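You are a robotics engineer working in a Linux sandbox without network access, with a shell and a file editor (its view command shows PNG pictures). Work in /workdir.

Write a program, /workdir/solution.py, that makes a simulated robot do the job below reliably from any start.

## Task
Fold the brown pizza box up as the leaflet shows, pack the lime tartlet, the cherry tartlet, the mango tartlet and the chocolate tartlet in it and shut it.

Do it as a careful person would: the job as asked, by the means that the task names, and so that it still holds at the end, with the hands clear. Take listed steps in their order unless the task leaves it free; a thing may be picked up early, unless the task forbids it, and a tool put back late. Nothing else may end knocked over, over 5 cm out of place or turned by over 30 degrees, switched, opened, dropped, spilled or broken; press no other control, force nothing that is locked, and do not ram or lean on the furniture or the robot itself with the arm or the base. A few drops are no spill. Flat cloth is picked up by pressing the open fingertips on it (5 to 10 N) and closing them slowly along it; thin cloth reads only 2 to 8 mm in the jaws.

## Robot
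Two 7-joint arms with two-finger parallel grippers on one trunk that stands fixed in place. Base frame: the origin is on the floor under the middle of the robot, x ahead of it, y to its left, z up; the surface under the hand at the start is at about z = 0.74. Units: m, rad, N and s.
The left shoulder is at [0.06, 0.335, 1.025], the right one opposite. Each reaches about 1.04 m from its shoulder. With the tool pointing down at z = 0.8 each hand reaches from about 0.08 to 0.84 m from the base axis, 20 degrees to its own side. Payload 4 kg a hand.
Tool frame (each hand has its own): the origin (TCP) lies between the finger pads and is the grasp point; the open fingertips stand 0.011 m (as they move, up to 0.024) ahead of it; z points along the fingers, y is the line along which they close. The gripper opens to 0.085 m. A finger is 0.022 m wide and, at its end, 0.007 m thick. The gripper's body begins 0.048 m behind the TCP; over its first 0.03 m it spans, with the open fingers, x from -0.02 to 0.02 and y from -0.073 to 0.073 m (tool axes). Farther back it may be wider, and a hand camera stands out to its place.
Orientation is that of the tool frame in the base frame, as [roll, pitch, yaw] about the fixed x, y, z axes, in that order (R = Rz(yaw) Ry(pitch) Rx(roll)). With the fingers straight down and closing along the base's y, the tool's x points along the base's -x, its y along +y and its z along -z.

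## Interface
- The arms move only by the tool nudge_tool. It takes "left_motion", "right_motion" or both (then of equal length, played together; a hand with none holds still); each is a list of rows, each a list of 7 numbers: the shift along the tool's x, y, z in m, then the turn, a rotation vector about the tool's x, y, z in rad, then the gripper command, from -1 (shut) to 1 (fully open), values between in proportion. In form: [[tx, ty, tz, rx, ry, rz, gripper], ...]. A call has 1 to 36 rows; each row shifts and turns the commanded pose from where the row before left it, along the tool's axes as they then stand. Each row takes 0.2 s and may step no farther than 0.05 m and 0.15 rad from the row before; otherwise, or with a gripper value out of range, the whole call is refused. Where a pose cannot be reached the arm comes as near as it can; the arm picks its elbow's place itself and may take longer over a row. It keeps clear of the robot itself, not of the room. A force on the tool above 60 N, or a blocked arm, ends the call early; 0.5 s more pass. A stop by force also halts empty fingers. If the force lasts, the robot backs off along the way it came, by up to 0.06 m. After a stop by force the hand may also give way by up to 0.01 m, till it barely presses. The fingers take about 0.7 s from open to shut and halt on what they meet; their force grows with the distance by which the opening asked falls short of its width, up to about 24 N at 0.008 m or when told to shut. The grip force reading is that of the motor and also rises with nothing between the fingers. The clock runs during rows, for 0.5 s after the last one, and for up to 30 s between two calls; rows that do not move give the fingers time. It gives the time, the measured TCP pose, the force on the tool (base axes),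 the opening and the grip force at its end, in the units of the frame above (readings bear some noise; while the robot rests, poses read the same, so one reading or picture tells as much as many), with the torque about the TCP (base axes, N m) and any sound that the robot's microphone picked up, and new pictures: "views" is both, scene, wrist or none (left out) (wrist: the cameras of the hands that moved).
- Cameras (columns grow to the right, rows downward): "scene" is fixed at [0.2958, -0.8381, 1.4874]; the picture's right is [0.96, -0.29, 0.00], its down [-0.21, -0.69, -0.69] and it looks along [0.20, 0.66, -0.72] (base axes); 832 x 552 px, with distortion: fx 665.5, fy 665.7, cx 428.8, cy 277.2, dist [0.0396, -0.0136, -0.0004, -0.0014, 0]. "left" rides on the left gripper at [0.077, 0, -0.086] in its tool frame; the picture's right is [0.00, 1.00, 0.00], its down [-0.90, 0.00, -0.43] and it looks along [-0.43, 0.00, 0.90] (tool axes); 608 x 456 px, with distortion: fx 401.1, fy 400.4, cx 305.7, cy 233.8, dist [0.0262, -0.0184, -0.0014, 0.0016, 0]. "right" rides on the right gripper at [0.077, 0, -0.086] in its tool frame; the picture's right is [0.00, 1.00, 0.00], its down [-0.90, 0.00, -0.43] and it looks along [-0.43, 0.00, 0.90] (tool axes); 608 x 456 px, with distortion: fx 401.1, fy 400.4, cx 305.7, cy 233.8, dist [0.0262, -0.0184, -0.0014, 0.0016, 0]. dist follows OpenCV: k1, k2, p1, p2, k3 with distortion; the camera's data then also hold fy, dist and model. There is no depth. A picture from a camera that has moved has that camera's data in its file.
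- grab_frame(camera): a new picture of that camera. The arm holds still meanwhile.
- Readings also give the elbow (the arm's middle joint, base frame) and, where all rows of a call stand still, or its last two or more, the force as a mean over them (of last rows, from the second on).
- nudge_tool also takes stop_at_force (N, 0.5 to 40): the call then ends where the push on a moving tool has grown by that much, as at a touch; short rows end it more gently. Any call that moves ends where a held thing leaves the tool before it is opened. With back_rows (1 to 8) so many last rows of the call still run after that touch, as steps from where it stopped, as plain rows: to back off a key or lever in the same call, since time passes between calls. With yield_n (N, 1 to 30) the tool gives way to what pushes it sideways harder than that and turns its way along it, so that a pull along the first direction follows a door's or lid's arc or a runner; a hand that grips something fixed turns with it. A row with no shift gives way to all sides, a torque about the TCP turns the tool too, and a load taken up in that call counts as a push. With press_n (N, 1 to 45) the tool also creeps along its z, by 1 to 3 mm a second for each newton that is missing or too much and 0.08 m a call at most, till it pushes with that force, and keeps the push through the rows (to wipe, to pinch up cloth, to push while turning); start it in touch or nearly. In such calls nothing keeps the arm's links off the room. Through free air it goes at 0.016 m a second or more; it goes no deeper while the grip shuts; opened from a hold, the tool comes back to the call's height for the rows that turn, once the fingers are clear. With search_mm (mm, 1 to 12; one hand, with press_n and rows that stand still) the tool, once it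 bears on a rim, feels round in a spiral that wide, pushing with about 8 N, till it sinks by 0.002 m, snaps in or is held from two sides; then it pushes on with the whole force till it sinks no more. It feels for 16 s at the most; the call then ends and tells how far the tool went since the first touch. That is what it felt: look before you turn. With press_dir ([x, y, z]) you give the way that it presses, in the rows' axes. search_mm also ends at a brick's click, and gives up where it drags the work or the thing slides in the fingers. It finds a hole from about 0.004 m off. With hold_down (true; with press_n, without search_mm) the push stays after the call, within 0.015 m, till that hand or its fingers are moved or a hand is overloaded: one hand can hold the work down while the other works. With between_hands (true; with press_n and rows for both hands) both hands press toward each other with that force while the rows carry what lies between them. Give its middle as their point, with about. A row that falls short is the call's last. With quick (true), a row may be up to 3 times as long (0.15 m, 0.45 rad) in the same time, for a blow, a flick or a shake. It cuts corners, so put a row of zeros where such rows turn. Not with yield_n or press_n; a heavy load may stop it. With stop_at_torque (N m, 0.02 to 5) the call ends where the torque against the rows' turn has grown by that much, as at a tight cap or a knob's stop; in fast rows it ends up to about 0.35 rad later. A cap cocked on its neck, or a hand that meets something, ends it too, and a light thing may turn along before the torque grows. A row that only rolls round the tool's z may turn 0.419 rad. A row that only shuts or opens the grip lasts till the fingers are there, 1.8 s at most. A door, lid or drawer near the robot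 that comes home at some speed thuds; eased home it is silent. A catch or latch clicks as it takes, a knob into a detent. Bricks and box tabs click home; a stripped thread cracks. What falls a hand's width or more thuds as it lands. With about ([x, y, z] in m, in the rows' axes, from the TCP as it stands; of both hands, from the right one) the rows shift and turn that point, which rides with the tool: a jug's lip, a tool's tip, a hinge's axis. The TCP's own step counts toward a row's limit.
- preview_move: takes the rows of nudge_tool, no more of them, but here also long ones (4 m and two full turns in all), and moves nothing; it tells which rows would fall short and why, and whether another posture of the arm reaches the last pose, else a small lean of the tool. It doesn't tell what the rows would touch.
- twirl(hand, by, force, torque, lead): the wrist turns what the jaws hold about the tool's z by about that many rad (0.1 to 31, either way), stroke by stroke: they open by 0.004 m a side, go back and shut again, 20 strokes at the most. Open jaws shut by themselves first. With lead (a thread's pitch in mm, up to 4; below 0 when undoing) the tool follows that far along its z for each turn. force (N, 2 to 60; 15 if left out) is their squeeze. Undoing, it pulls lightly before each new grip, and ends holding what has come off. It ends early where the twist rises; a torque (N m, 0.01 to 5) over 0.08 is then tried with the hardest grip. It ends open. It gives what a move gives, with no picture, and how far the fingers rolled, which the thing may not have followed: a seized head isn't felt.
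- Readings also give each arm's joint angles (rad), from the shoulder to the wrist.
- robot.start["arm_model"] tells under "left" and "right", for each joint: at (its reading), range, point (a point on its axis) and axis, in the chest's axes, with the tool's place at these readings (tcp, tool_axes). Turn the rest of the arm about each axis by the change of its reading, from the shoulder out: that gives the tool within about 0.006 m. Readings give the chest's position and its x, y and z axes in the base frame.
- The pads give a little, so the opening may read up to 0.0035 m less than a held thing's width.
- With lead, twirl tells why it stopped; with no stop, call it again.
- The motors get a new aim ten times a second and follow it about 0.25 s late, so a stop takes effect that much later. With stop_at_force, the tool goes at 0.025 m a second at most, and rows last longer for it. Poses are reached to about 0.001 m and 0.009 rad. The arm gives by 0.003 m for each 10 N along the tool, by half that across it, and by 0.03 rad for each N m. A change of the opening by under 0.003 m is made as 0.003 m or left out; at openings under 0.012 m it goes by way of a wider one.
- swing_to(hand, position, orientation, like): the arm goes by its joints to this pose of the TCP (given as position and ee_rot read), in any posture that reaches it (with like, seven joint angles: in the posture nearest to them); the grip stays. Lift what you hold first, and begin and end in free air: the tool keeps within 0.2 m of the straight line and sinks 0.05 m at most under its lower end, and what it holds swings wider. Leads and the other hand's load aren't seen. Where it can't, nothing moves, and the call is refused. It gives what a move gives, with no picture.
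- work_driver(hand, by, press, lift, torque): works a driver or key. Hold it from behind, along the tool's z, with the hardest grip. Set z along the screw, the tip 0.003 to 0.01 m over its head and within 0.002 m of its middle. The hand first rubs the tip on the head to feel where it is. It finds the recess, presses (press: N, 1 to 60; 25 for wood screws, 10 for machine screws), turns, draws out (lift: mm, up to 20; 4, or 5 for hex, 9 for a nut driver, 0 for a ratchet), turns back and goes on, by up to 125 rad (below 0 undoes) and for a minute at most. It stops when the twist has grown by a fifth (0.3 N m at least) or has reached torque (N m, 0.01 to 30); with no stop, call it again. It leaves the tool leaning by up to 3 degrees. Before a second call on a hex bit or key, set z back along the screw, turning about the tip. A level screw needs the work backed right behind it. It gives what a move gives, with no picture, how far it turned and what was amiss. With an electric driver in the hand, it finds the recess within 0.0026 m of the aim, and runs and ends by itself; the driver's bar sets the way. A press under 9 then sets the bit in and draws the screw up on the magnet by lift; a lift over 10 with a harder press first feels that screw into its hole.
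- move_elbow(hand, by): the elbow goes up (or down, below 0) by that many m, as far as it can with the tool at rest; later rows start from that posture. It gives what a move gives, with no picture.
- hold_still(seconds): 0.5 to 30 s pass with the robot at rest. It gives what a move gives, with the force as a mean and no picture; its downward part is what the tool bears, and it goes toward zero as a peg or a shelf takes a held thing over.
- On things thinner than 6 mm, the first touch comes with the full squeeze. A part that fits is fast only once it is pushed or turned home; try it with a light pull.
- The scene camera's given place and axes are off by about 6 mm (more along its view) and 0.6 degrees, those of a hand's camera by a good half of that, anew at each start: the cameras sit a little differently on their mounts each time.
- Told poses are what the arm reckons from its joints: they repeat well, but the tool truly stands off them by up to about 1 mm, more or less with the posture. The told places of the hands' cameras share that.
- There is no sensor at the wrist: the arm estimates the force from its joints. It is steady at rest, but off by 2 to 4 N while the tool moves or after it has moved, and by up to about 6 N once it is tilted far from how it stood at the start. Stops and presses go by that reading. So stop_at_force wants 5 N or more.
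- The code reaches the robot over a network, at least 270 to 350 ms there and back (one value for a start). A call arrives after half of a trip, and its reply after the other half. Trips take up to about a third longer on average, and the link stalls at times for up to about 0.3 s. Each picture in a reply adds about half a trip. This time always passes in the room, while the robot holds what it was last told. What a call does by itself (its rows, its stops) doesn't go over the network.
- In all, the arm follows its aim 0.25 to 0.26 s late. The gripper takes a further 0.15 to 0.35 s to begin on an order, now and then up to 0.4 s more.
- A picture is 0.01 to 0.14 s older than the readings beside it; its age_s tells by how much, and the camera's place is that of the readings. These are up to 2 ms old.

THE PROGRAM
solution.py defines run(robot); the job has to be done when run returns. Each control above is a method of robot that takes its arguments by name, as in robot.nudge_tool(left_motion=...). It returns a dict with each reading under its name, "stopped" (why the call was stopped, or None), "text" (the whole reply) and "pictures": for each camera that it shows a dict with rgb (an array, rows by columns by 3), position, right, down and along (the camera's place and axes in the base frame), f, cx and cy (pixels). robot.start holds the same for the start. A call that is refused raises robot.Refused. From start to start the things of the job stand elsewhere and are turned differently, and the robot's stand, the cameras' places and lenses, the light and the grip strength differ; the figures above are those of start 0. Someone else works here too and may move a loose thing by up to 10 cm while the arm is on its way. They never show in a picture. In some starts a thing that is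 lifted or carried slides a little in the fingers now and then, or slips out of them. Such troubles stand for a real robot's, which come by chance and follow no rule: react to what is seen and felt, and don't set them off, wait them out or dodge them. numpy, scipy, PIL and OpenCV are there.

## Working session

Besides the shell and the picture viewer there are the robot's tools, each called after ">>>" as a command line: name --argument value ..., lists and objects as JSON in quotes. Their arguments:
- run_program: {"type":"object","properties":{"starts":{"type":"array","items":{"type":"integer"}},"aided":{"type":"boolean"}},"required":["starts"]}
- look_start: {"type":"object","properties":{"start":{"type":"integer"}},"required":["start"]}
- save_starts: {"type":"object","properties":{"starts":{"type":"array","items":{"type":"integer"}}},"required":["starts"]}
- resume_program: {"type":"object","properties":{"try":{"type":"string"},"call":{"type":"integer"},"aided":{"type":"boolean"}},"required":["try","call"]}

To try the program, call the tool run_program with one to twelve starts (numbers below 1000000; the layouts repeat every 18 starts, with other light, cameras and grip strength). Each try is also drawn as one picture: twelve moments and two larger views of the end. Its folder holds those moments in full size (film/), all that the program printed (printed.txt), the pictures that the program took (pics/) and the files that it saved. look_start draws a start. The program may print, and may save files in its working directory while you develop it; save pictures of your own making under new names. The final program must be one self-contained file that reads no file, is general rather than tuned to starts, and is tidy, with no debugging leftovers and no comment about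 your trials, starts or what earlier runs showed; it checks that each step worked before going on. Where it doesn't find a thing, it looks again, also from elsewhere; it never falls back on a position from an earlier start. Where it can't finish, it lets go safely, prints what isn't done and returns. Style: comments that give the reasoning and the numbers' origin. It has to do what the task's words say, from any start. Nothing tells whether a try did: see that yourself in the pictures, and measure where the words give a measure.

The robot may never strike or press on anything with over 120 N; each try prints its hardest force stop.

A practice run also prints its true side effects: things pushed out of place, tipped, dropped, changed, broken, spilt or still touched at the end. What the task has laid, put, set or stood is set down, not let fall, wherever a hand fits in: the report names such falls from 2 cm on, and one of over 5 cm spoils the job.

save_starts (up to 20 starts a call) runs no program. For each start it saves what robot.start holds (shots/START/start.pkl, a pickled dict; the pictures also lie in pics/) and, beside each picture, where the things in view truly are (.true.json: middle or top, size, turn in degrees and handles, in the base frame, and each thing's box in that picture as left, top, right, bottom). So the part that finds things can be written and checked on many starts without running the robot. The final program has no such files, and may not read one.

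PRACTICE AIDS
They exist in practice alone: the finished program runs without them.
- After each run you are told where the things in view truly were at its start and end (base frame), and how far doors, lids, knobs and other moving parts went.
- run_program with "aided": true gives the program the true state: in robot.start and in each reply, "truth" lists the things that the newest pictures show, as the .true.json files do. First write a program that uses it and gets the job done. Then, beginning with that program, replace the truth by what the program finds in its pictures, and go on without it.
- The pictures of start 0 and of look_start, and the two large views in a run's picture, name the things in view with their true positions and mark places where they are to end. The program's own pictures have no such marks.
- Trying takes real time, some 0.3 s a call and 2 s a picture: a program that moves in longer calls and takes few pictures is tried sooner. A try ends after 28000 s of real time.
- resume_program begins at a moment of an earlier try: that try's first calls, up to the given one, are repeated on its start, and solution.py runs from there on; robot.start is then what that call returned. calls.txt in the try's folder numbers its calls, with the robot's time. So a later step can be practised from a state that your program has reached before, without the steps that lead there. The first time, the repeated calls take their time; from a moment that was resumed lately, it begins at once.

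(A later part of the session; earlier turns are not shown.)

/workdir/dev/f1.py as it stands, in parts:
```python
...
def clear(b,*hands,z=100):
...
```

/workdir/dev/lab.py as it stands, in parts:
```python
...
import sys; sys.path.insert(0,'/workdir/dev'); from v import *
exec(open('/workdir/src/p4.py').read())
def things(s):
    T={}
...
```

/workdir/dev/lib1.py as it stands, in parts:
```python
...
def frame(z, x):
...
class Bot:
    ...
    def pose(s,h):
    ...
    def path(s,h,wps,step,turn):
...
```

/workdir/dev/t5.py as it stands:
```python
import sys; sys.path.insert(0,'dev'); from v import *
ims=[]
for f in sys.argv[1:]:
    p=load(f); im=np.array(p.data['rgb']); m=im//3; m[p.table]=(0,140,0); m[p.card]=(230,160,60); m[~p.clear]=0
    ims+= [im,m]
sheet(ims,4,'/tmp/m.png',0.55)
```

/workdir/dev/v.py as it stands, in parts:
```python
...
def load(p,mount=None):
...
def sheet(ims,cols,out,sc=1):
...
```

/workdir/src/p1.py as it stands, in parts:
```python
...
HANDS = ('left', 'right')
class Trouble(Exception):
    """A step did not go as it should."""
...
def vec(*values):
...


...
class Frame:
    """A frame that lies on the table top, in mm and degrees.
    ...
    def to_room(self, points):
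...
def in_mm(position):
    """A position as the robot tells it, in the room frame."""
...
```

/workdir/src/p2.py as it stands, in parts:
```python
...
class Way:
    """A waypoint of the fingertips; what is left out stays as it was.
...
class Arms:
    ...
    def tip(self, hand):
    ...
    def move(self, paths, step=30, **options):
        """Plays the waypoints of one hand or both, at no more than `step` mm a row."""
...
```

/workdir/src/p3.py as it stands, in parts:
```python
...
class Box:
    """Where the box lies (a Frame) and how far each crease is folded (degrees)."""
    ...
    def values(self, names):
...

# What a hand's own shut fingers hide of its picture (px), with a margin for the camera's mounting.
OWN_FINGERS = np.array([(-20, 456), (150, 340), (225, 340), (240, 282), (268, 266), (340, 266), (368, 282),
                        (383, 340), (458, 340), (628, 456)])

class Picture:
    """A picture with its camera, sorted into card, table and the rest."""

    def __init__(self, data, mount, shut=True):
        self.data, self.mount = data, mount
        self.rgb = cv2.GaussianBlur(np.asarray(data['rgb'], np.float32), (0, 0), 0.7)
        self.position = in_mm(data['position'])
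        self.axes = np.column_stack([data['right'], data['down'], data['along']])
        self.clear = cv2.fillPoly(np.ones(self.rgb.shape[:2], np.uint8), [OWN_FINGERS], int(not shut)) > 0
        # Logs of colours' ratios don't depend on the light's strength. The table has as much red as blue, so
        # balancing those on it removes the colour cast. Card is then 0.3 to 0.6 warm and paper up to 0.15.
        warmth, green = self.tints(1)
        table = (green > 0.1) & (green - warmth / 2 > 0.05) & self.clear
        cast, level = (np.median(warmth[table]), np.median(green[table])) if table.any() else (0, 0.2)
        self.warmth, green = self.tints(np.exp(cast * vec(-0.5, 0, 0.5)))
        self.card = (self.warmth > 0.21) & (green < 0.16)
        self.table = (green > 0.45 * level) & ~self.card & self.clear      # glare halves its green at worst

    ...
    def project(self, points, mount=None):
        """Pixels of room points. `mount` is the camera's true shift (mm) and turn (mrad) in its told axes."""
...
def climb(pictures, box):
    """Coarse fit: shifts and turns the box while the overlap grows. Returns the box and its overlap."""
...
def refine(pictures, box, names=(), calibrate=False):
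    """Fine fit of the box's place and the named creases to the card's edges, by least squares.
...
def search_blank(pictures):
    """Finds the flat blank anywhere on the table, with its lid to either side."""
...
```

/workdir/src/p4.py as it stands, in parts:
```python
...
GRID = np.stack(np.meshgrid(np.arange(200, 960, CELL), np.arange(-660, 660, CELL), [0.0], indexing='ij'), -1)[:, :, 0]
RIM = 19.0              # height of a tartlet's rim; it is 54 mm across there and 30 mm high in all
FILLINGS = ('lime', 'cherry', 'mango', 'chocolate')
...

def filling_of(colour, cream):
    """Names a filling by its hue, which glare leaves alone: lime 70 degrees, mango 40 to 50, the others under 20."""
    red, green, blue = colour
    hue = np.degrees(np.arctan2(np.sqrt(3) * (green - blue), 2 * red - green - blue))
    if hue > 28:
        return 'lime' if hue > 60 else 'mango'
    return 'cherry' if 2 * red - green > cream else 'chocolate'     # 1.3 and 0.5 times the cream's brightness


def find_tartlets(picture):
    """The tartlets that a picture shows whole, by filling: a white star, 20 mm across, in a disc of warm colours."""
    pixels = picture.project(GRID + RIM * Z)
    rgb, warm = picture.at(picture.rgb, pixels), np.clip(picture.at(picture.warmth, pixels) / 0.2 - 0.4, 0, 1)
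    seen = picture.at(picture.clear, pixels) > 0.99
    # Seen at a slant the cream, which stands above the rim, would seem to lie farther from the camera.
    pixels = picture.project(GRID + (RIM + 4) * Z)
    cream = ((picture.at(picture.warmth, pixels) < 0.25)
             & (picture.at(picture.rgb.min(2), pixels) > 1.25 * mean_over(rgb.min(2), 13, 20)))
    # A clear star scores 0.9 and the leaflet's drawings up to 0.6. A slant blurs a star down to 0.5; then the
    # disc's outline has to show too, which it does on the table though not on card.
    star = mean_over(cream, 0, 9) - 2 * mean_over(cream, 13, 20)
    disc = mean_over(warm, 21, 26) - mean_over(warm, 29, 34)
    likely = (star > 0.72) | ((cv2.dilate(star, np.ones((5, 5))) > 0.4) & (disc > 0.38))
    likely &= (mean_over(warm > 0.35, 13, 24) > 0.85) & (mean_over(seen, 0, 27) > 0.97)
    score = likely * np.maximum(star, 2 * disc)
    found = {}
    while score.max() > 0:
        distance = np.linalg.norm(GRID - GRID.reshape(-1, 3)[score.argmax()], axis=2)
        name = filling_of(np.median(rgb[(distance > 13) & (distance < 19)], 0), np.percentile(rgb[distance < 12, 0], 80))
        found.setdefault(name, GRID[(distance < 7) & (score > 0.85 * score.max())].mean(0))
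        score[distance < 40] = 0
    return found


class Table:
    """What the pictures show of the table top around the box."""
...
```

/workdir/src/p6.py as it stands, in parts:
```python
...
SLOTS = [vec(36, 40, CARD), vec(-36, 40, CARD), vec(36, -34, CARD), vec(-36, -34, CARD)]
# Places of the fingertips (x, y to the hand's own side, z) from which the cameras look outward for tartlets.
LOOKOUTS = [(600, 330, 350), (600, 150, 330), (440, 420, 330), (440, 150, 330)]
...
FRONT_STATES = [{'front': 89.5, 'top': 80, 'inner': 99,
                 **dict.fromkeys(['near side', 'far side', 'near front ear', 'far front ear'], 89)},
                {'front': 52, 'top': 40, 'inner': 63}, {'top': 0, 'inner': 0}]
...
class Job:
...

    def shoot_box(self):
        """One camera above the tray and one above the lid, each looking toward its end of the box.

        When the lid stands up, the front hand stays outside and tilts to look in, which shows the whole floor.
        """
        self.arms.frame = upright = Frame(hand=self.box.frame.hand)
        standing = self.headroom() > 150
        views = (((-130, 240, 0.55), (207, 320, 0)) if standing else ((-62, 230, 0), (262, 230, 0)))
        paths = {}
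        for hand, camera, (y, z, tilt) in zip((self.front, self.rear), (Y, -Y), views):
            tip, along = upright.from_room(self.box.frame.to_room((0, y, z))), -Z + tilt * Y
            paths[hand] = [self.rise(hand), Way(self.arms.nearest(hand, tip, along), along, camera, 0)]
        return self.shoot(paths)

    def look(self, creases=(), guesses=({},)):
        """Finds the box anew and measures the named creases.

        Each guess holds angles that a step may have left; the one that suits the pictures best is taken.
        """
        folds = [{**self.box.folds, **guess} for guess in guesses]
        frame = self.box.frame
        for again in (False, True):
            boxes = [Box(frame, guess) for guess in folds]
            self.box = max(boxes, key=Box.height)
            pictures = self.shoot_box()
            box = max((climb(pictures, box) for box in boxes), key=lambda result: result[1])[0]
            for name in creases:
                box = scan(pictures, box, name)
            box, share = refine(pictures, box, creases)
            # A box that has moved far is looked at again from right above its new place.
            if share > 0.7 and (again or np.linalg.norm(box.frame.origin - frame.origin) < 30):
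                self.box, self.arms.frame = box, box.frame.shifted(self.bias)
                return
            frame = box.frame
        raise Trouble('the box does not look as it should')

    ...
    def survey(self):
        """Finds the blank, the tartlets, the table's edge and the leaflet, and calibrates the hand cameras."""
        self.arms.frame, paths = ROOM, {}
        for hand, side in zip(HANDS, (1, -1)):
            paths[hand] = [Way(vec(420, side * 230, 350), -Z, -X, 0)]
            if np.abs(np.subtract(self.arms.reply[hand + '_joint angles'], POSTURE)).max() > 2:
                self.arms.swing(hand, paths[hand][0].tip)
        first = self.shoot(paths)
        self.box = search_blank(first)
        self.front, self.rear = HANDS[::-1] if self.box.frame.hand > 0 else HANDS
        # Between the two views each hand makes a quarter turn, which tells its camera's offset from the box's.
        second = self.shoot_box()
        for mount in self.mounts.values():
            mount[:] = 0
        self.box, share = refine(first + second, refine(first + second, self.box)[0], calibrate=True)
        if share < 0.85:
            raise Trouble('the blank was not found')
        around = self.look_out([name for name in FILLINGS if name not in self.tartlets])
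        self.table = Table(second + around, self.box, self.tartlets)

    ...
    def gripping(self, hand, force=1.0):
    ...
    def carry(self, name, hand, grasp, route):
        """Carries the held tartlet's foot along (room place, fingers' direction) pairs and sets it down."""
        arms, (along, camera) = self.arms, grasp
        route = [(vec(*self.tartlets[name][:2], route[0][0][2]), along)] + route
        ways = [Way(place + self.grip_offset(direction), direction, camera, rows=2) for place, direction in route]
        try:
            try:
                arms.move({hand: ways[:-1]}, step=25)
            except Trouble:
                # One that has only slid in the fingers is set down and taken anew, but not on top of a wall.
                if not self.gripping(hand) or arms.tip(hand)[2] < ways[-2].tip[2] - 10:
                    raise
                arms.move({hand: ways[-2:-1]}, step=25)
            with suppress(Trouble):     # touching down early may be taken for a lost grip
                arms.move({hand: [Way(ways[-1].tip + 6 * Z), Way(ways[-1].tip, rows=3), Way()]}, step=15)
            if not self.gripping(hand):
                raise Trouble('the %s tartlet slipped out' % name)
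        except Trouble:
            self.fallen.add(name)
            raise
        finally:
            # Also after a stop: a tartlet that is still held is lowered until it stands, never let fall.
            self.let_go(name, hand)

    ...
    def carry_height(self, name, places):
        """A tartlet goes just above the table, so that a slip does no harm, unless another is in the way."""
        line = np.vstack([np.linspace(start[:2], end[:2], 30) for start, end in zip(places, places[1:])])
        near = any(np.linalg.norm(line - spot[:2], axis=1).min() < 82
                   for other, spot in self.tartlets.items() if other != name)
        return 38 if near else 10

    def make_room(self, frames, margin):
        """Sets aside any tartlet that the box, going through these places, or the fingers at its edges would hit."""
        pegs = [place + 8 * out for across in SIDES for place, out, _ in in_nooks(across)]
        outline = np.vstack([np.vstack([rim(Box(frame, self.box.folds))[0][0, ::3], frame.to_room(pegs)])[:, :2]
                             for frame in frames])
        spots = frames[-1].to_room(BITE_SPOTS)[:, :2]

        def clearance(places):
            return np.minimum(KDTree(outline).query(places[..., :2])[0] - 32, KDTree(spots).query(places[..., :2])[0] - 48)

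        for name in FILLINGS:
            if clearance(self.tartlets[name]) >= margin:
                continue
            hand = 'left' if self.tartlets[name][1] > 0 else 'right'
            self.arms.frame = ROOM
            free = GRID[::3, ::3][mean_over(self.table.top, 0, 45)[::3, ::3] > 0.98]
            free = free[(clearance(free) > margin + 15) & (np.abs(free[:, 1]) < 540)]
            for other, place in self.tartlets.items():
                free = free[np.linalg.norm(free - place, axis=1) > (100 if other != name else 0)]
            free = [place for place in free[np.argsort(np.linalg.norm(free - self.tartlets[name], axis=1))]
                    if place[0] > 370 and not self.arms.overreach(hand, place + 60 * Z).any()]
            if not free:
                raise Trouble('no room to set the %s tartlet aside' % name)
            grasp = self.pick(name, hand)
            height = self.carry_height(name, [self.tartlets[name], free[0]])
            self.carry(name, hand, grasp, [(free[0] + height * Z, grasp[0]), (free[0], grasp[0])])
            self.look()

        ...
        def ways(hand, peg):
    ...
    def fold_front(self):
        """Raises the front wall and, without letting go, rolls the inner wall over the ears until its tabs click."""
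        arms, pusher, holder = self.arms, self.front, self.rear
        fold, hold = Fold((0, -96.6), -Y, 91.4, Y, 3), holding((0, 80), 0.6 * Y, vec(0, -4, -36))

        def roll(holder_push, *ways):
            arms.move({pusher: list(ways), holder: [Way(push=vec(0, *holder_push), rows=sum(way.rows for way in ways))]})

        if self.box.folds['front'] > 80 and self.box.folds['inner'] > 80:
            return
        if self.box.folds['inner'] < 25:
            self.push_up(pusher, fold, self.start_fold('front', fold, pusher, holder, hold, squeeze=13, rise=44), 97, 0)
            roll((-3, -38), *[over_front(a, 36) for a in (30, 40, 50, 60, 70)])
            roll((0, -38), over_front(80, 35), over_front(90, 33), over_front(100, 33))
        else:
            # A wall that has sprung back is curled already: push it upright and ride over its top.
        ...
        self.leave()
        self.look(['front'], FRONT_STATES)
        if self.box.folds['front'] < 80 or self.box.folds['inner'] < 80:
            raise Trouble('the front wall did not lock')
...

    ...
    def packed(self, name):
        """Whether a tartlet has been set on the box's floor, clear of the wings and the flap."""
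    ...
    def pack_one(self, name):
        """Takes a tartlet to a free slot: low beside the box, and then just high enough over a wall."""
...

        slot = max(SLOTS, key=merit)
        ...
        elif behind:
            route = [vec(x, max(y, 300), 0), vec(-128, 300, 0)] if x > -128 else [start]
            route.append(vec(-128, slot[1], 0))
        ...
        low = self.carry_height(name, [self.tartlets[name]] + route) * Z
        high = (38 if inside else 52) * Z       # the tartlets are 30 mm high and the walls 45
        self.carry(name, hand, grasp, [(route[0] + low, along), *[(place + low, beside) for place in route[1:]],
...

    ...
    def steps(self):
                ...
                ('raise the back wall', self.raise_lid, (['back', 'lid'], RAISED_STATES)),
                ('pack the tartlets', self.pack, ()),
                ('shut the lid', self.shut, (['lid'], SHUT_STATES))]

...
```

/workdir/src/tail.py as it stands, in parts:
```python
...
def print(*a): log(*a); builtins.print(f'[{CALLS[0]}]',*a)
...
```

View /tmp/m.png

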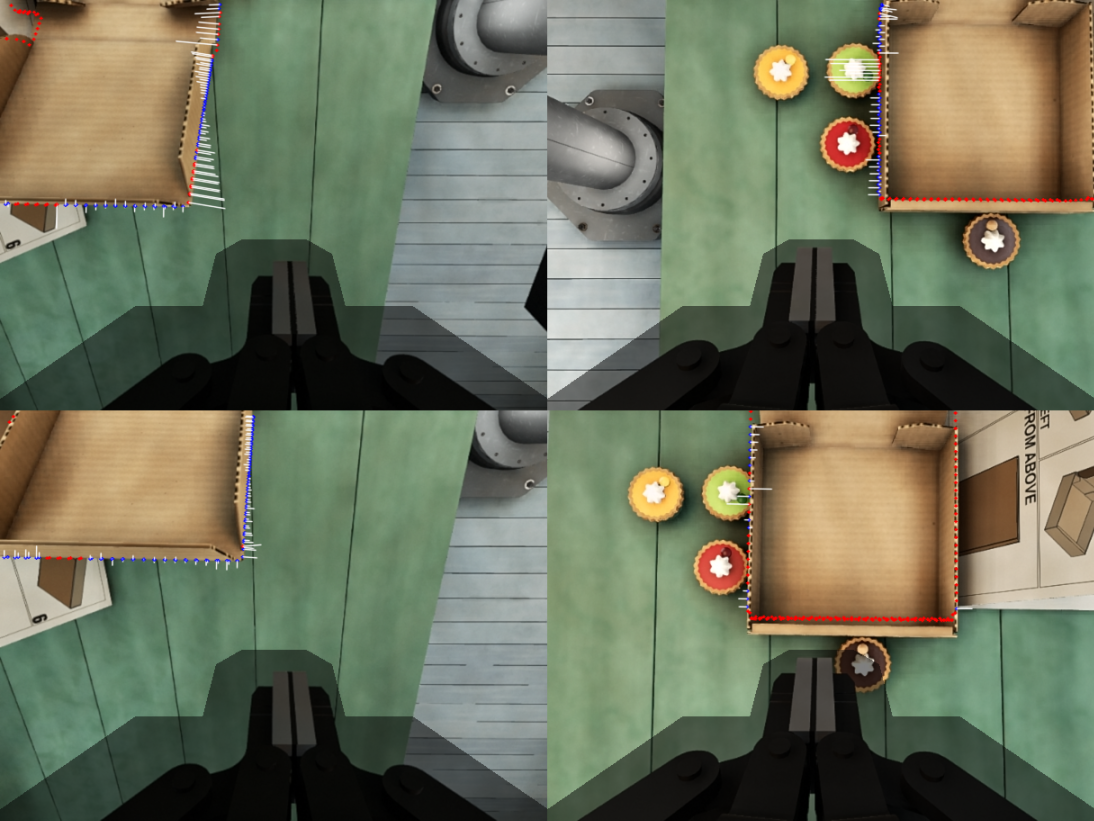

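```bash
cd /workdir; for d in runs/06[89]_start* runs/07[0-2]_start*; do echo -n "${d#runs/} "; awk '/STEP 1 /{f=1} /STEP 2 /{f=0} f' $d/log.txt | grep "LOOK\|trouble" | sed -e 's/.*LOOK box\(\[[^]]*\]\).*/\1/' | tr '\n' ' '; echo; done; for x in 071_start1:165:169 071_start11:135:140 072_start30:168:173; do IFS=: read d a b <<<$x; echo $d; grep TABLE runs/$d/log.txt | cut -c1-220; for c in $(seq $a $b); do grep "^\[$c\]" runs/$d/log.txt | cut -c1-170; done; done
```

```text
068_start1 [502.7 -95.    0.5] 
068_start11 [553.8  73.7  -0.4] 
068_start13 [549.5 -74.4  -0. ] 
068_start7 [611.2 -90.1 -18.4] [525.6 -89.8  -0.5] 
069_start1 [502.9 -95.4   0.4] 
069_start11 [553.1  73.6  -0.4] 
069_start13 [549.1 -74.4  -0.1] 
069_start7 [611.3 -90.1 -18.2] [538.8 -87.5  -0.3] [528.7 -87.    0.1] 
070_start1 
070_start11 
070_start13 
070_start7 
071_start0 [474.  -72.9 -16.6] [505.4  71.4   0. ] 
071_start1 [503.2 -94.8   0.5] 
071_start11 [553.2  73.4  -0.3] 
071_start3 [ 532.7 -105.6   -1.4] [ 532.8 -105.5   -1.4] [ 525.9 -104.3    0.2] 
072_start20 [484.6 -73.2   0. ] 
072_start22 [ 506.3 -142.    14.6] [ 535.7 -105.     0.7] 
072_start23 [602.5 109.1  35.5] [533.6 -74.6  -0.1] 
072_start24 [ 610.2 -132.     5.4] [ 538.  -105.9    0.1] [ 537.5 -105.9    0.2] 
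072_start26 [ 539.8 -104.7   -1.2] 
072_start27 [530.1 -72.2  -0.5] [529.3 -72.7  -0.4] 
072_start28 [610.  -37.4  20.9] [623.7 -73.2   1.7] 
072_start30 [579.  -32.3 -13.9] [528.2 -73.5  -0.8] 
071_start1
[3] TABLE 271.0 {'lime': array([431., 328.,   0.]), 'mango': array([617.4, 350. ,   0. ]), 'cherry': array([ 341.8, -347.8,    0. ]), 'chocolate': array([ 652. , -419.4,    0. ])} {'left': array([ 0.2,  0.5,  0.3, -3.7, 
[165] 592s let_go<carry:874 l[429.8 430.3 259.9] F[-0.4  0.1 -0.3] g63.2/0.1 r[ 457.7 -131.4   69. ] F[-0.5  0.5 -0.1] g63.2/0.0
[166] 596s pick<pack_one:801 l[429.9 430.  259.9] F[-2.  -0.2 -0.5] g63.2/0.0 r[ 429.5 -430.7  259.6] F[0.  0.  0.9] g63.2/0.1
[167] 599s shoot<pick:683 l[624.2 349.6  66.8] F[-1.   1.5  0.5] g85.2/0.0 r[ 429.3 -430.4  259.9] F[-0.3  1.   0.6] g63.2/0.1
[168] 603s shoot<pick:683 l[645.2 398.7  67.5] F[-0.1  0.1  2.5] g85.2/0.0 r[ 429.3 -430.4  259.9] F[-0.1  1.5  0. ] g63.2/0.1
[169] 605s pick<pack_one:817 l[643.7 398.3  54.9] F[-1.8  1.6  1.6] g69.9/0.0 r[ 429.4 -430.4  259.9] F[-0.1  1.3  0. ] g63.2/0.0
071_start11
[3] TABLE 369.0 {'lime': array([614.6, 390. ,   0. ]), 'cherry': array([ 481.8, -336.2,    0. ]), 'chocolate': array([ 679., -344.,    0.]), 'mango': array([799.3, 406.2,   0. ])} {'left': array([-0.8,  1.2, -3.6,  4.1, 
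[135] 501s raise_lid<attempt:1206 l[  0.1 -34.6 107.8] F[ 1.3 -1.   0.9] r[ -0.1 345.4 204.2] F[ 2.  -1.9  2.8]
[136] 506s shoot<shoot_box:683 l[ 551.3 -202.6  240.4] F[ 0.1 -0.6  0.2] r[547.3 133.9 320. ] F[ 1.8 -2.8  2.8]
[136]   refine 0.97 [550.1  74.2  -0.6] {'back': np.float64(42.4), 'lid': np.float64(16.1)}
[136]   LOOK box[550.1  74.2  -0.6] err[ 2.1 -0.8] yaw-1.0 back=42.4/None lid=16.1/15.3 bias-1.4 | fw=89.4 iw=97.2 lfe=89.5 llw=93.8 ls=88.6 l=15.3 lf=67.2 rfe=89.5 rlw=9
[136] END 11 506s box[550.1  74.2  -0.6] err[ 2.1 -0.8] yaw-1.0 back=42.4/None lid=16.1/15.3
[136] STEP 12 pack the tartlets
[137] 511s pick<pack_one:801 l[430.4 430.6 259.7] F[ 0.8  0.7 -0.7] r[ 547.4 -133.7  320. ] F[1.7 1.4 1.9]
[138] 516s shoot<pick:683 l[430.4 430.5 259.7] F[ 0.5  0.2 -1.1] r[ 484.9 -336.4   67.2] F[0.  1.9 1. ] g85.3/0.0
[139] 520s shoot<pick:683 l[430.5 430.5 259.8] F[-0.1 -0.6 -0.7] r[ 501.  -397.5   66.9] F[0.5 1.  1.8] g85.3/0.0
[140] 522s pick<pack_one:817 l[430.5 430.4 259.7] F[-0.1 -0.5 -0.7] r[ 501.4 -396.9   55.3] F[2.  1.9 0.7] g70.3/0.0
072_start30
[12] TABLE 419.0 {'mango': array([439.8, 303.8,   0. ]), 'lime': array([674.6, 384. ,   0. ]), 'cherry': array([ 437.4, -380. ,    0. ]), 'chocolate': array([ 606.7, -449.8,    0. ])} {'left': array([-0.2,  3.2, -3.8, -3
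[168] 630s shoot<shoot_box:712 l[578.5 130.3 320.6] F[ 0.  -1.8 -0.8] r[ 579.9 -206.9  240.2] F[-1.7  0.  -1.6]
[168]   refine 0.92 [579.2 -77.7  -0.1] {'back': np.float64(46.7), 'lid': np.float64(10.3)}
[168]   LOOK box[579.2 -77.7  -0.1] back=46.7/None lid=10.3/None bias1.3 | 
[168] END 11 630s box[579.2 -77.7  -0.1] back=46.7/None lid=10.3/None
[168] STEP 12 pack the tartlets
[169] 634s pick<pack_one:830 l[578.6 130.7 320.2] F[-0.9 -1.1 -2.9] r[ 430.  -430.3  260.1] F[ 0.2 -1.3  0.6]
[170] 639s shoot<pick:712 l[677.1 384.   66.1] F[ 1.3 -1.7 -0.4] g84.8/0.1 r[ 430.2 -429.9  260.2] F[-0.4 -0.6  0.6]
[171] 643s shoot<pick:712 l[650.6 328.3  66.9] F[-0.6  0.  -2.2] g84.8/0.1 r[ 430.2 -429.9  260.2] F[-0.1 -0.1  1.4]
[172] 645s shoot<pick:712 l[639.4 305.5  66.9] F[0.6 0.3 0. ] g84.8/0.2 r[ 430.2 -429.9  260.2] F[-0.2 -0.4  1.4]
[173] 647s pick<pack_one:846 l[638.4 305.1  54.1] F[ 0.5 -0.3 -2. ] g70.1/0.0 r[ 430.2 -429.9  260.2] F[-0.3 -0.3  1.5]
```

```bash
cd /workdir; cat > dev/t11.py <<'E'
# tartlet detector on start pictures against truth
import sys; sys.path.insert(0,'/workdir/dev'); import lab; from lab import *
from multiprocessing import Pool
G=float(sys.argv[1]); REC=[]; _f=lab.filling_of
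def spy(*a):
    n=_f(*a); REC.append((n,*a)); return n
lab.filling_of=spy
def job(a):
    s,c=a; T=things(s); d=json.load(open(f'shots/{s}/pics/000_{c}.json')); d['rgb']=np.clip(np.array(Image.open(f'shots/{s}/pics/000_{c}.png').convert('RGB'))*G,0,255).astype(np.uint8)
    p=Picture(d,np.zeros(6),False); REC.clear(); F=find_tartlets(p); out=[]
    for k in FILLINGS:
        if k+' tartlet' not in T: continue
        t=in_mm(T[k+' tartlet']['centre'])*vec(1,1,0); u,v=p.project(t+RIM*Z); r=27*400/np.linalg.norm(p.position-t)
        vis=r+3<u<605-r and r+3<v<453-r and (v<290-r or 180+r<u<435-r)
        near=[n for n,q in F.items() if np.linalg.norm(q-t)<20]
        if near and near[0]!=k: out.append(f'WRONG {k} as {near[0]}')
        if vis and not near: out.append(f'missed {k} at {u:.0f},{v:.0f}')
    for n,q in F.items():
        if all(np.linalg.norm(q[:2]-in_mm(x['centre'])[:2])>20 for k,x in T.items() if 'tartlet' in k): out.append(f'FALSE {n} {q}')
    return s,c,out,list(REC)
if __name__=='__main__':
    R=Pool(2).map(job,[(s,c) for s in [*range(18),*range(100,140)] for c in HANDS]); H={}
    for s,c,o,rec in R:
        if o: print(s,c,*o)
        for n,col,*cream in rec:
            r,g,b=col; H.setdefault(n,[]).append((np.degrees(np.arctan2(np.sqrt(3)*(g-b),2*r-g-b)),(2*r-g)/(cream[0] if cream else 1)*100))
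    for n,h in H.items(): print(n,len(h),np.percentile(h,[0,5,50,95,100],axis=0).T)
E
time python3 dev/t11.py 1; python3 dev/t11.py 1.25
```

```text
119 left FALSE chocolate [908.4 623.2   0. ]
lime 50 [[66.  66.2 71.5 78.  79.1]
 [52.8 56.4 71.2 88.9 89.5]]
mango 53 [[ 31.   36.4  41.9  52.6  57.3]
 [ 74.2 105.7 116.7 124.8 128.8]]
cherry 48 [[ -4.8  -3.1  -0.7   0.7   1.6]
 [125.  131.1 143.  167.1 171.2]]
chocolate 51 [[-3.1  4.9 12.3 16.1 27.3]
 [35.7 37.5 49.9 64.8 66.6]]
4 left WRONG lime as mango
5 right FALSE mango [ 822. -434.    0.]
14 left WRONG lime as mango missed mango at 394,348
102 left WRONG mango as lime
103 left WRONG lime as mango missed mango at 361,371
111 left missed lime at 403,376
119 left WRONG lime as mango WRONG mango as lime FALSE chocolate [908.4 623.2   0. ]
126 left WRONG lime as mango missed mango at 376,335
134 left missed lime at 526,33
lime 45 [[ 60.   60.   65.7  76.1  78.3]
 [ 59.7  64.9  90.6 100.  100. ]]
mango 59 [[ 31.3  41.9  56.7  60.   60. ]
 [ 70.5 100.  101.4 115.8 122.8]]
cherry 48 [[ -5.   -3.1  -0.7   0.8   1.6]
 [142.8 149.1 166.4 175.  178.6]]
chocolate 51 [[-3.   5.1 12.3 15.7 27.3]
 [37.9 43.4 61.1 80.2 81.9]]
real	0m21.428s
user	0m35.987s
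sys	0m4.303s
```

```bash
cd /workdir; cat > dev/t12.py <<'E'
# filling colours over run pictures
import sys; sys.path.insert(0,'/workdir/dev'); import lab; from lab import *
from multiprocessing import Pool
import pickle
REC=[]; _f=lab.filling_of
def spy(*a):
    n=_f(*a); REC.append((n,*a)); return n
lab.filling_of=spy
def job(f):
    d=json.load(open(f[:-4]+'.json')); d['rgb']=np.array(Image.open(f).convert('RGB'))
    shut=d['rgb'][420:450,200:250].mean()<45
    p=Picture(d,np.zeros(6),shut); REC.clear(); F=find_tartlets(p); return f,F,list(REC)
if __name__=='__main__':
    fs=[f for d in sys.argv[1:] for f in sorted(glob.glob(d+'/pics/*t.png'))]
    R=Pool(2).map(job,fs); pickle.dump(R,open('/tmp/T.pkl','wb')); H={}
    for f,F,rec in R:
        if len(rec)>len(F): print('dup',f,[r[0] for r in rec],F)
        for n,col,cream in rec: H.setdefault(n,[]).append((col[1]/cream*100,col[0]/col[1]*100,col[0]/cream*100,(col[0]-col[1])/cream*100,(col[1]-col[2])/cream*100))
    for n,h in H.items(): print(n,len(h),'g/cream r/g r/cream r-g g-b\n',np.percentile(h,[0,2,50,98,100],axis=0).T)
E
time python3 dev/t12.py runs/072_start* runs/071_start* shots/*; python3 dev/t5.py shots/119/pics/000_left.png shots/5/pics/000_right.png
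```

```text
dup shots/112/pics/000_left.png ['lime', 'mango', 'mango'] {'lime': array([620., 251.,   0.]), 'mango': array([835.8, 120.7,   0. ])}
lime 185 g/cream r/g r/cream r-g g-b
 [[ 75.2  77.1  90.7  99.9 100. ]
 [ 83.7  85.1  89.9  99.9 100. ]
 [ 64.3  68.   82.   99.8  99.9]
 [-13.5 -12.8  -8.7  -0.1  -0. ]
 [ 28.9  29.3  43.4  49.5  52. ]]
mango 204 g/cream r/g r/cream r-g g-b
 [[ 23.2  61.3  83.7  99.9  99.9]
 [100.  100.1 119.4 150.6 155.3]
 [ 36.   92.8  99.8 100.  100.1]
 [  0.    0.1  15.5  31.4  32.8]
 [  9.4  31.9  42.3  48.   49.4]]
chocolate 172 g/cream r/g r/cream r-g g-b
 [[ 10.3  11.8  26.8  42.5  48.3]
 [118.3 121.2 145.8 214.4 235.3]
 [ 23.8  25.3  39.1  55.8  65. ]
 [  5.6   7.5  12.3  19.3  20.6]
 [ -1.4  -0.2   3.4   8.5   9.9]]
cherry 131 g/cream r/g r/cream r-g g-b
 [[ 12.4  14.4  25.4  51.6  79.7]
 [125.2 181.9 336.7 529.9 586.8]
 [ 69.6  72.3  84.7  99.8  99.9]
 [ 20.1  42.   58.4  70.4  72.3]
 [ -4.8  -4.3  -0.5   6.1   7.3]]
real	1m44.086s
user	2m58.453s
sys	0m20.650s
```

View /tmp/m.png

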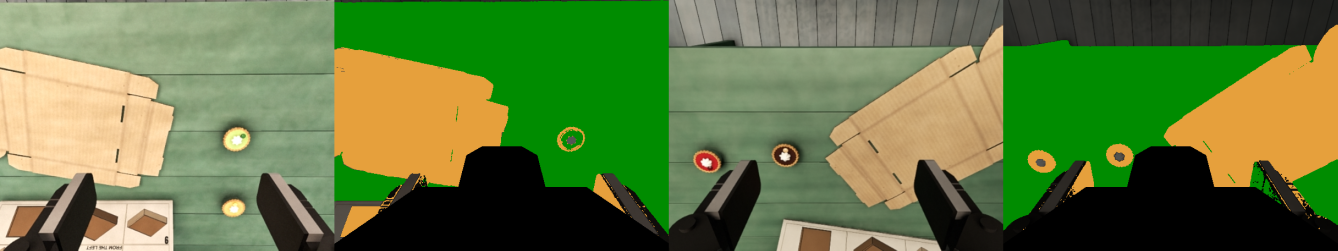

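```bash
cd /workdir; python3 - <<'E'
s=open('src/p3.py').read()
a=s.index("# What a hand's own shut fingers hide"); b=s.index("class Picture:")
s=s[:a]+'''# What one of a hand's own fingers hides of its picture (px) when shut and when open, with a margin for the
# camera's mounting. The other finger is its mirror image.
SHUT_FINGER = np.array([(-20, 456), (150, 340), (225, 340), (240, 282), (268, 266), (304, 266), (304, 456)])
OPEN_FINGER = np.array([(-20, 456), (-20, 410), (55, 350), (120, 285), (185, 285), (185, 380), (160, 456)])


'''+s[b:]
s=s.replace('''        self.clear = cv2.fillPoly(np.ones(self.rgb.shape[:2], np.uint8), [OWN_FINGERS], int(not shut)) > 0
''','''        finger = cv2.fillPoly(np.zeros(self.rgb.shape[:2], np.uint8), [SHUT_FINGER if shut else OPEN_FINGER], 1)
        self.clear = (finger | finger[:, ::-1]) == 0
''')
open('src/p3.py','w').write(s)
s=open('src/p4.py').read()
a=s.index("def filling_of("); b=s.index("def find_tartlets")
s=s[:a]+'''def filling_of(rgb, distance):
    """Names a filling by its colour, in shares of the cream's brightness; `distance` is from the middle."""
    rgb = rgb / np.percentile(rgb[distance < 12, 0], 80)
    red, green, blue = np.median(rgb[(distance > 13) & (distance < 19)], 0)
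    if green - blue < 0.18:     # up to 0.1 for the dark fillings, from 0.28 on for the light ones
        return 'cherry' if 2 * red - green > 1 else 'chocolate'     # 1.4 and 0.5
    # A bright picture turns both light ones the same yellow, but the lime's leaf stays green.
    red, green, blue = rgb[distance < 19].T
    return 'lime' if np.percentile(green - np.maximum(red, blue), 98) > 0.04 else 'mango'


'''+s[b:]
s=s.replace('''        name = filling_of(np.median(rgb[(distance > 13) & (distance < 19)], 0), np.percentile(rgb[distance < 12, 0], 80))
        found.setdefault(name, GRID[(distance < 7) & (score > 0.85 * score.max())].mean(0))
''','''        found.setdefault(filling_of(rgb, distance), GRID[(distance < 7) & (score > 0.85 * score.max())].mean(0))
''')
open('src/p4.py','w').write(s)
for f in('dev/t11.py','dev/t12.py'):
    s=open(f).read()
    s=s.replace("n=_f(*a); REC.append((n,*a)); return n","n=_f(*a); rgb,d=a; rgb=rgb/np.percentile(rgb[d<12,0],80); r,g,b=np.median(rgb[(d>13)&(d<19)],0); R,G_,B=rgb[d<19].T; REC.append((n,100*vec(g-b,2*r-g,np.percentile(G_-np.maximum(R,B),98)))); return n")
    s=s.replace("""for n,col,*cream in rec:
            r,g,b=col; H.setdefault(n,[]).append((np.degrees(np.arctan2(np.sqrt(3)*(g-b),2*r-g-b)),(2*r-g)/(cream[0] if cream else 1)*100))""","for n,c in rec: H.setdefault(n,[]).append(c)")
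    s=s.replace("for n,col,cream in rec: H.setdefault(n,[]).append((col[1]/cream*100,col[0]/col[1]*100,col[0]/cream*100,(col[0]-col[1])/cream*100,(col[1]-col[2])/cream*100))","for n,c in rec: H.setdefault(n,[]).append(c)")
    open(f,'w').write(s)
E
python3 dev/t11.py 1; python3 dev/t11.py 1.25;  python3 dev/t12.py runs/072_start* runs/071_start*
```

```text
6 left missed mango at 413,355
105 left missed mango at 414,338
139 left missed mango at 414,348
lime 41 [[37.4 38.1 44.3 48.4 52. ]
 [52.8 58.9 72.  88.8 89.2]
 [12.4 13.5 20.5 24.1 26.1]]
mango 36 [[ 35.7  37.5  43.   48.1  49.4]
 [102.7 105.8 115.1 122.8 127.6]
 [ -2.8  -1.7   0.    2.2   2.3]]
cherry 44 [[ -3.8  -2.7  -0.9   0.9   1. ]
 [125.  131.  143.  167.6 171.2]
 [ -3.6  -1.5   0.    1.4   2.6]]
chocolate 35 [[ 1.   1.5  4.2  7.  17.4]
 [36.8 38.3 51.9 64.8 79.5]
 [-3.6 -2.5  0.   2.6  3.7]]
6 left missed mango at 413,355
105 left missed mango at 414,338
139 left missed mango at 414,348
lime 41 [[ 24.8  32.8  44.1  55.1  57.5]
 [ 59.7  65.2  95.9 100.  100. ]
 [ 13.7  15.8  23.8  30.1  32. ]]
mango 36 [[ 32.4  36.6  46.2  55.2  56.2]
 [100.  100.  100.  117.8 124.5]
 [  0.    0.    0.    0.    2.2]]
cherry 44 [[ -4.6  -3.2  -1.    1.    2.3]
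 [142.8 149.  166.3 172.9 175.6]
 [  0.    0.    0.    0.    0. ]]
chocolate 34 [[ 1.2  2.   5.2  7.7  8.7]
 [44.  45.2 62.2 79.2 80.9]
 [ 0.   0.   0.   0.   0.4]]
lime 129 g/cream r/g r/cream r-g g-b
 [[28.9 29.3 43.4 49.2 51.5]
 [57.6 60.4 72.5 99.7 99.8]
 [11.1 11.7 19.1 27.  28.4]]
mango 143 g/cream r/g r/cream r-g g-b
 [[ 32.3  33.2  42.5  47.8  48.4]
 [100.  100.  114.3 127.1 131.7]
 [ -6.3  -3.1   0.    1.8   2.9]]
cherry 81 g/cream r/g r/cream r-g g-b
 [[ -4.8  -4.2  -0.1   6.8   7.3]
 [117.3 121.2 143.  167.4 168.4]
 [ -3.2  -3.1  -0.    1.2   1.6]]
chocolate 120 g/cream r/g r/cream r-g g-b
 [[-1.4 -0.3  3.3 12.  17.9]
 [36.7 42.6 51.9 81.6 88.7]
 [-3.2 -2.4  0.   1.6  1.8]]
```

```bash
cd /workdir; python3 - <<'E'
import pickle,sys; sys.path.insert(0,'dev'); from lab import *
R=pickle.load(open('/tmp/T.pkl','rb')); ims=[]
for f,F,rec in R:
    for n,c in rec:
        if n=='chocolate' and (c[0]>9 or c[1]>75):
            print(f,c,F[n]); p=load(f); u,v=p.project(F[n]+RIM*Z); im=np.array(p.data['rgb']); cv2.circle(im,(int(u),int(v)),3,(255,0,255),-1); ims.append(im)
sheet(ims[:6],3,'/tmp/m.png',0.7)
E
```

```text
runs/072_start20/pics/011_right.png [10.2 57.7 -0. ] [ 672.  -328.7    0. ]
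runs/072_start20/pics/144_right.png [ 9.9 62.5  0. ] [ 675. -329.    0.]
runs/072_start20/pics/160_right.png [11.5 61.9  0. ] [ 672.  -328.7    0. ]
runs/072_start22/pics/235_right.png [ 8.9 85.6  0. ] [ 498.2 -141.8    0. ]
runs/072_start24/pics/238_right.png [ 7.7 75.9  0.6] [ 544. -142.    0.]
runs/072_start26/pics/187_right.png [12.2 61.8  0. ] [ 598. -467.    0.]
runs/071_start0/pics/050_right.png [17.  85.  -2.4] [ 664. -366.    0.]
runs/071_start0/pics/173_right.png [17.9 88.7 -0. ] [ 664. -366.    0.]
```

View /tmp/m.png

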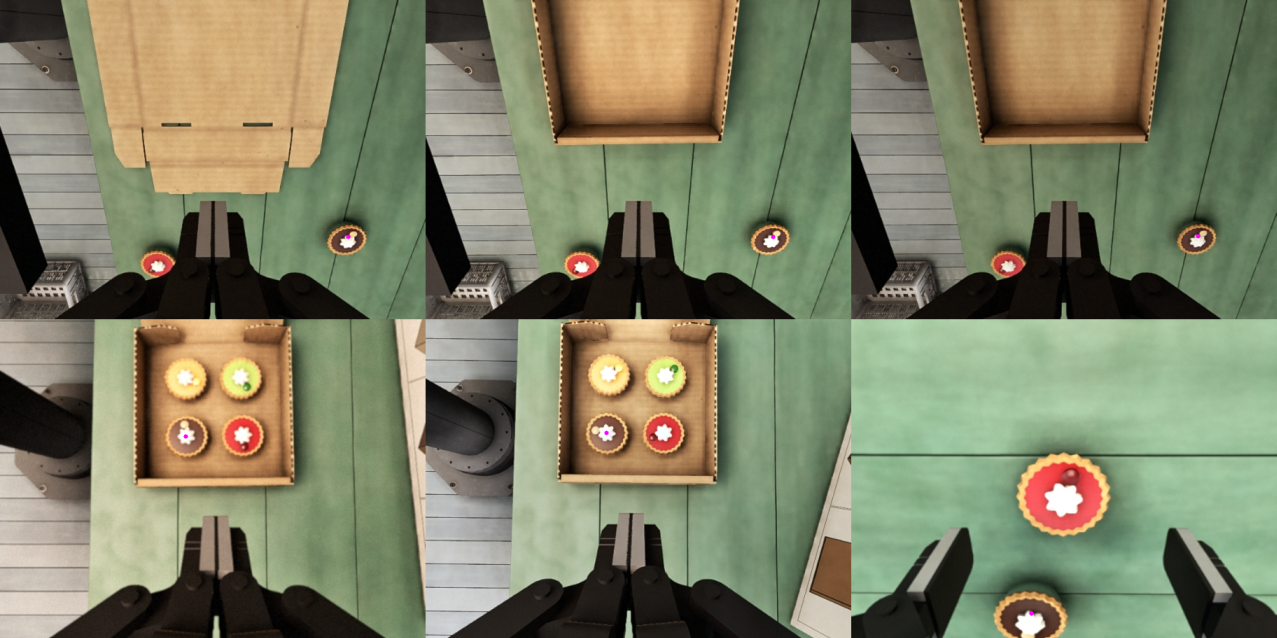

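```bash
cd /workdir; for d in runs/07[12]_start*; do echo -n "${d#runs/}: "; grep -B1 " carry<" $d/log.txt | grep " pick<" | grep -o "g[45][0-9.]*/[0-9.]*" | tr '\n' ' '; echo; done; python3 - <<'E'
s=open('src/p4.py').read()
s=s.replace("green - blue < 0.18:     # up to 0.1 for the dark fillings, from 0.28 on for the light ones","green - blue < 0.23:     # 0.05 for the dark fillings, 0.43 for the light ones")
s=s.replace("98) > 0.04 else","98) > 0.07 else")
open('src/p4.py','w').write(s)
s=open('src/p6.py').read()
def rep(a,b):
    global s
    assert s.count(a)==1,(s.count(a),a); s=s.replace(a,b)
rep('''    def shoot_box(self):''','''    def shoot_box(self, higher=0):''')
rep('''to_room((0, y, z))), -Z + tilt * Y''','''to_room((0, y, z + higher))), -Z + tilt * Y''')
rep('''        for again in (False, True):
''','''        # A good fit finds 0.8 of the outline and a wrong one 0.4; glare and things beside the box lie between.
        for higher, enough in ((0, 0.7), (50, 0.6), (0, 0.5)):
''')
rep('''            pictures = self.shoot_box()
            box = max(''','''            pictures = self.shoot_box(higher)
            box = max(''')
rep('''            if share > 0.7 and (again or np.linalg.norm(box.frame.origin - frame.origin) < 30):''',
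    '''            if share > enough and np.linalg.norm(box.frame.origin - frame.origin) < 30:''')
rep("        if share < 0.85:","        if share < 0.6:")
rep('''        if self.box.folds['front'] > 80 and self.box.folds['inner'] > 80:
            return
''','''        if self.box.folds['front'] > 80 and self.box.folds['inner'] > 80:
            self.box.folds.update(FRONT_STATES[0])
            return
''')
rep('''        self.look(['front'], FRONT_STATES)
        if self.box.folds['front'] < 80 or self.box.folds['inner'] < 80:''','''        self.look((), FRONT_STATES)
        if self.box.folds['front'] < 80 or self.box.folds['inner'] < 80:''')
rep('''            with suppress(Trouble):     # touching down early may be taken for a lost grip
                arms.move({hand: [Way(ways[-1].tip + 6 * Z), Way(ways[-1].tip, rows=3), Way()]}, step=15)
            if not self.gripping(hand):
                raise Trouble('the %s tartlet slipped out' % name)
''','''            with suppress(Trouble):     # one that has slid touches down early
                arms.move({hand: [ways[-1], Way()]}, stop_at_force=8)
            if not self.gripping(hand):
                raise Trouble('the %s tartlet slipped out' % name)
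            if arms.tip(hand)[2] > ways[-1].tip[2] + SAG + 5:
                arms.move({hand: ways[-2::-1]}, step=25)
                raise Trouble('something stands where the %s tartlet is to go' % name)
''')
rep("        return 38 if near else 10","        return SAG + (33 if near else 3)")
rep('''        high = (38 if inside else 52) * Z       # the tartlets are 30 mm high and the walls 45''',
    '''        high = (SAG + (36 if inside else 50)) * Z       # the tartlets are 30 mm high and the walls 45''')
rep("route = [vec(x, max(y, 300), 0), vec(-128, 300, 0)] if x > -128 else [start]","route = [vec(x, max(y, 300), 0), vec(-128, 300, 0)] if x > -112 else [start]")
rep('''        for name in FILLINGS:
            if not self.packed(name):
                self.pack_one(name)
        self.sighted.clear()
        self.look()
        if len(self.sighted) < len(FILLINGS):
''','''        for name in FILLINGS:
            if not self.packed(name):
                self.pack_one(name)
                self.sighted.clear()
                self.look(['back', 'lid'])      # the open lid sinks a little as time goes by
        if len(self.sighted) < len(FILLINGS):
''')
rep("('pack the tartlets', self.pack, ()),","('pack the tartlets', self.pack, (['back', 'lid'],)),")
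rep('''# Places of the fingertips (x''','''SAG = 15                # a held tartlet can slide this far down before its rim leaves the fingertips
# Places of the fingertips (x''')
open('src/p6.py','w').write(s)
E
cat > dev/t13.py <<'E'
# replay of the survey on recorded pictures
import sys; sys.path.insert(0,'/workdir/dev'); from lab import *
from multiprocessing import Pool
import os
def job(d):
    nums=sorted({os.path.basename(f)[:3] for f in glob.glob(d+'/pics/*t.png')})[1:]
    M={h:np.zeros(6) for h in HANDS}; P=[[load(f'{d}/pics/{n}_{h}.png',M[h]) for h in HANDS] for n in nums[:3]]
    b=search_blank(P[0]); wrong=Box(Frame(*b.frame.to_room((0,166,0))[:2],b.frame.pose[2],-b.frame.hand))
    w=refine(P[0]+P[1],refine(P[0]+P[1],climb(P[0],wrong)[0])[0],calibrate=True)[1]
    for m in M.values(): m[:]=0
    b,sh=refine(P[0]+P[1],refine(P[0]+P[1],b)[0],calibrate=True); F={}
    for p in sum(P,[]): F.update(find_tartlets(p))
    t=Table(P[1]+P[2],b,F); be=np.abs(t.leaflet[:,1]*b.frame.hand-10)<260
    return f"{d} {b.frame.pose} {b.frame.hand} share {sh:.2f} wrong {w:.2f} edge {t.edge} leaflet {t.leaflet[be,0].min(initial=1000)} n={len(F)}"
if __name__=='__main__':
    for r in Pool(2).map(job,sys.argv[1:]): print(r)
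E
python3 dev/t13.py runs/072_start* runs/071_start* runs/064_start15 runs/069_start{7,13}
```

```text
071_start0: g51.5/1.9 g51.5/1.9 g51.5/1.9 g52.3/4.0 g51.1/1.7 
071_start1: g52.0/4.1 g51.6/2.4 g52.0/5.9 g51.6/3.1 
071_start11: g51.7/1.9 g51.7/2.2 g52.5/4.9 g51.2/1.8 
071_start3: g51.7/1.7 g51.3/2.3 g51.3/1.9 g52.7/7.5 g51.3/2.9 g51.7/2.9 
072_start20: g52.4/3.3 g51.2/3.0 g51.6/3.0 g52.8/6.4 
072_start22: g51.5/5.7 g51.9/4.5 g50.7/3.5 g50.7/4.5 g52.6/6.2 
072_start23: g52.9/4.7 g52.6/4.4 g51.5/3.2 g52.6/3.7 g51.1/2.0 g51.5/2.1 g52.6/3.6 g52.9/5.7 
072_start24: g51.2/2.3 g51.2/2.6 g51.6/2.9 g51.6/3.0 g52.8/5.1 
072_start26: g50.9/5.2 g50.9/4.4 g50.9/4.9 g52.8/6.5 g52.4/6.2 
072_start27: g51.5/2.9 g51.5/2.4 g51.5/1.9 
072_start28: g51.7/2.5 
072_start30: g51.6/3.0 g51.6/2.9 g51.6/2.3 
runs/072_start20 [502.2 -18.4  10.9] 1 share 0.99 wrong 0.24 edge 319.0 leaflet 672.0 n=4
runs/072_start22 [ 506.3 -142.5   14.6] 1 share 0.98 wrong 0.24 edge 369.0 leaflet 798.0 n=3
runs/072_start23 [602.4 109.2  35.6] 1 share 1.00 wrong 0.33 edge 421.0 leaflet 828.0 n=3
runs/072_start24 [ 610.5 -132.1    5.4] 1 share 0.99 wrong 0.23 edge 419.0 leaflet 834.0 n=4
runs/072_start26 [ 540.  -137.9  -25.8] 1 share 0.99 wrong 0.28 edge 369.0 leaflet 764.0 n=4
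runs/072_start27 [576.8  65.8  12.8] 1 share 1.00 wrong 0.26 edge 421.0 leaflet 738.0 n=3
runs/072_start28 [609.8 -37.5  20.9] 1 share 1.00 wrong 0.25 edge 419.0 leaflet 878.0 n=4
runs/072_start30 [578.9 -32.1 -13.9] 1 share 0.97 wrong 0.26 edge 321.0 leaflet 734.0 n=4
runs/071_start0 [473.9 -72.9 -16.6] -1 share 0.99 wrong 0.31 edge 321.0 leaflet 766.0 n=4
runs/071_start1 [506.6 -96.3   5.8] 1 share 1.00 wrong 0.25 edge 271.0 leaflet 700.0 n=4
runs/071_start11 [595.2  62.2 -12. ] -1 share 0.99 wrong 0.21 edge 371.0 leaflet 796.0 n=4
runs/071_start3 [ 572.7 -195.5   -5.3] 1 share 0.99 wrong 0.27 edge 417.0 leaflet 714.0 n=4
runs/064_start15 [645.1 -53.5  -7.8] 1 share 1.00 wrong 0.25 edge 469.0 leaflet 834.0 n=4
runs/069_start7 [611.1 -90.1 -18.3] 1 share 1.00 wrong 0.30 edge 419.0 leaflet 818.0 n=4
runs/069_start13 [593.   37.4  21.2] 1 share 1.00 wrong 0.27 edge 369.0 leaflet 760.0 n=4
```

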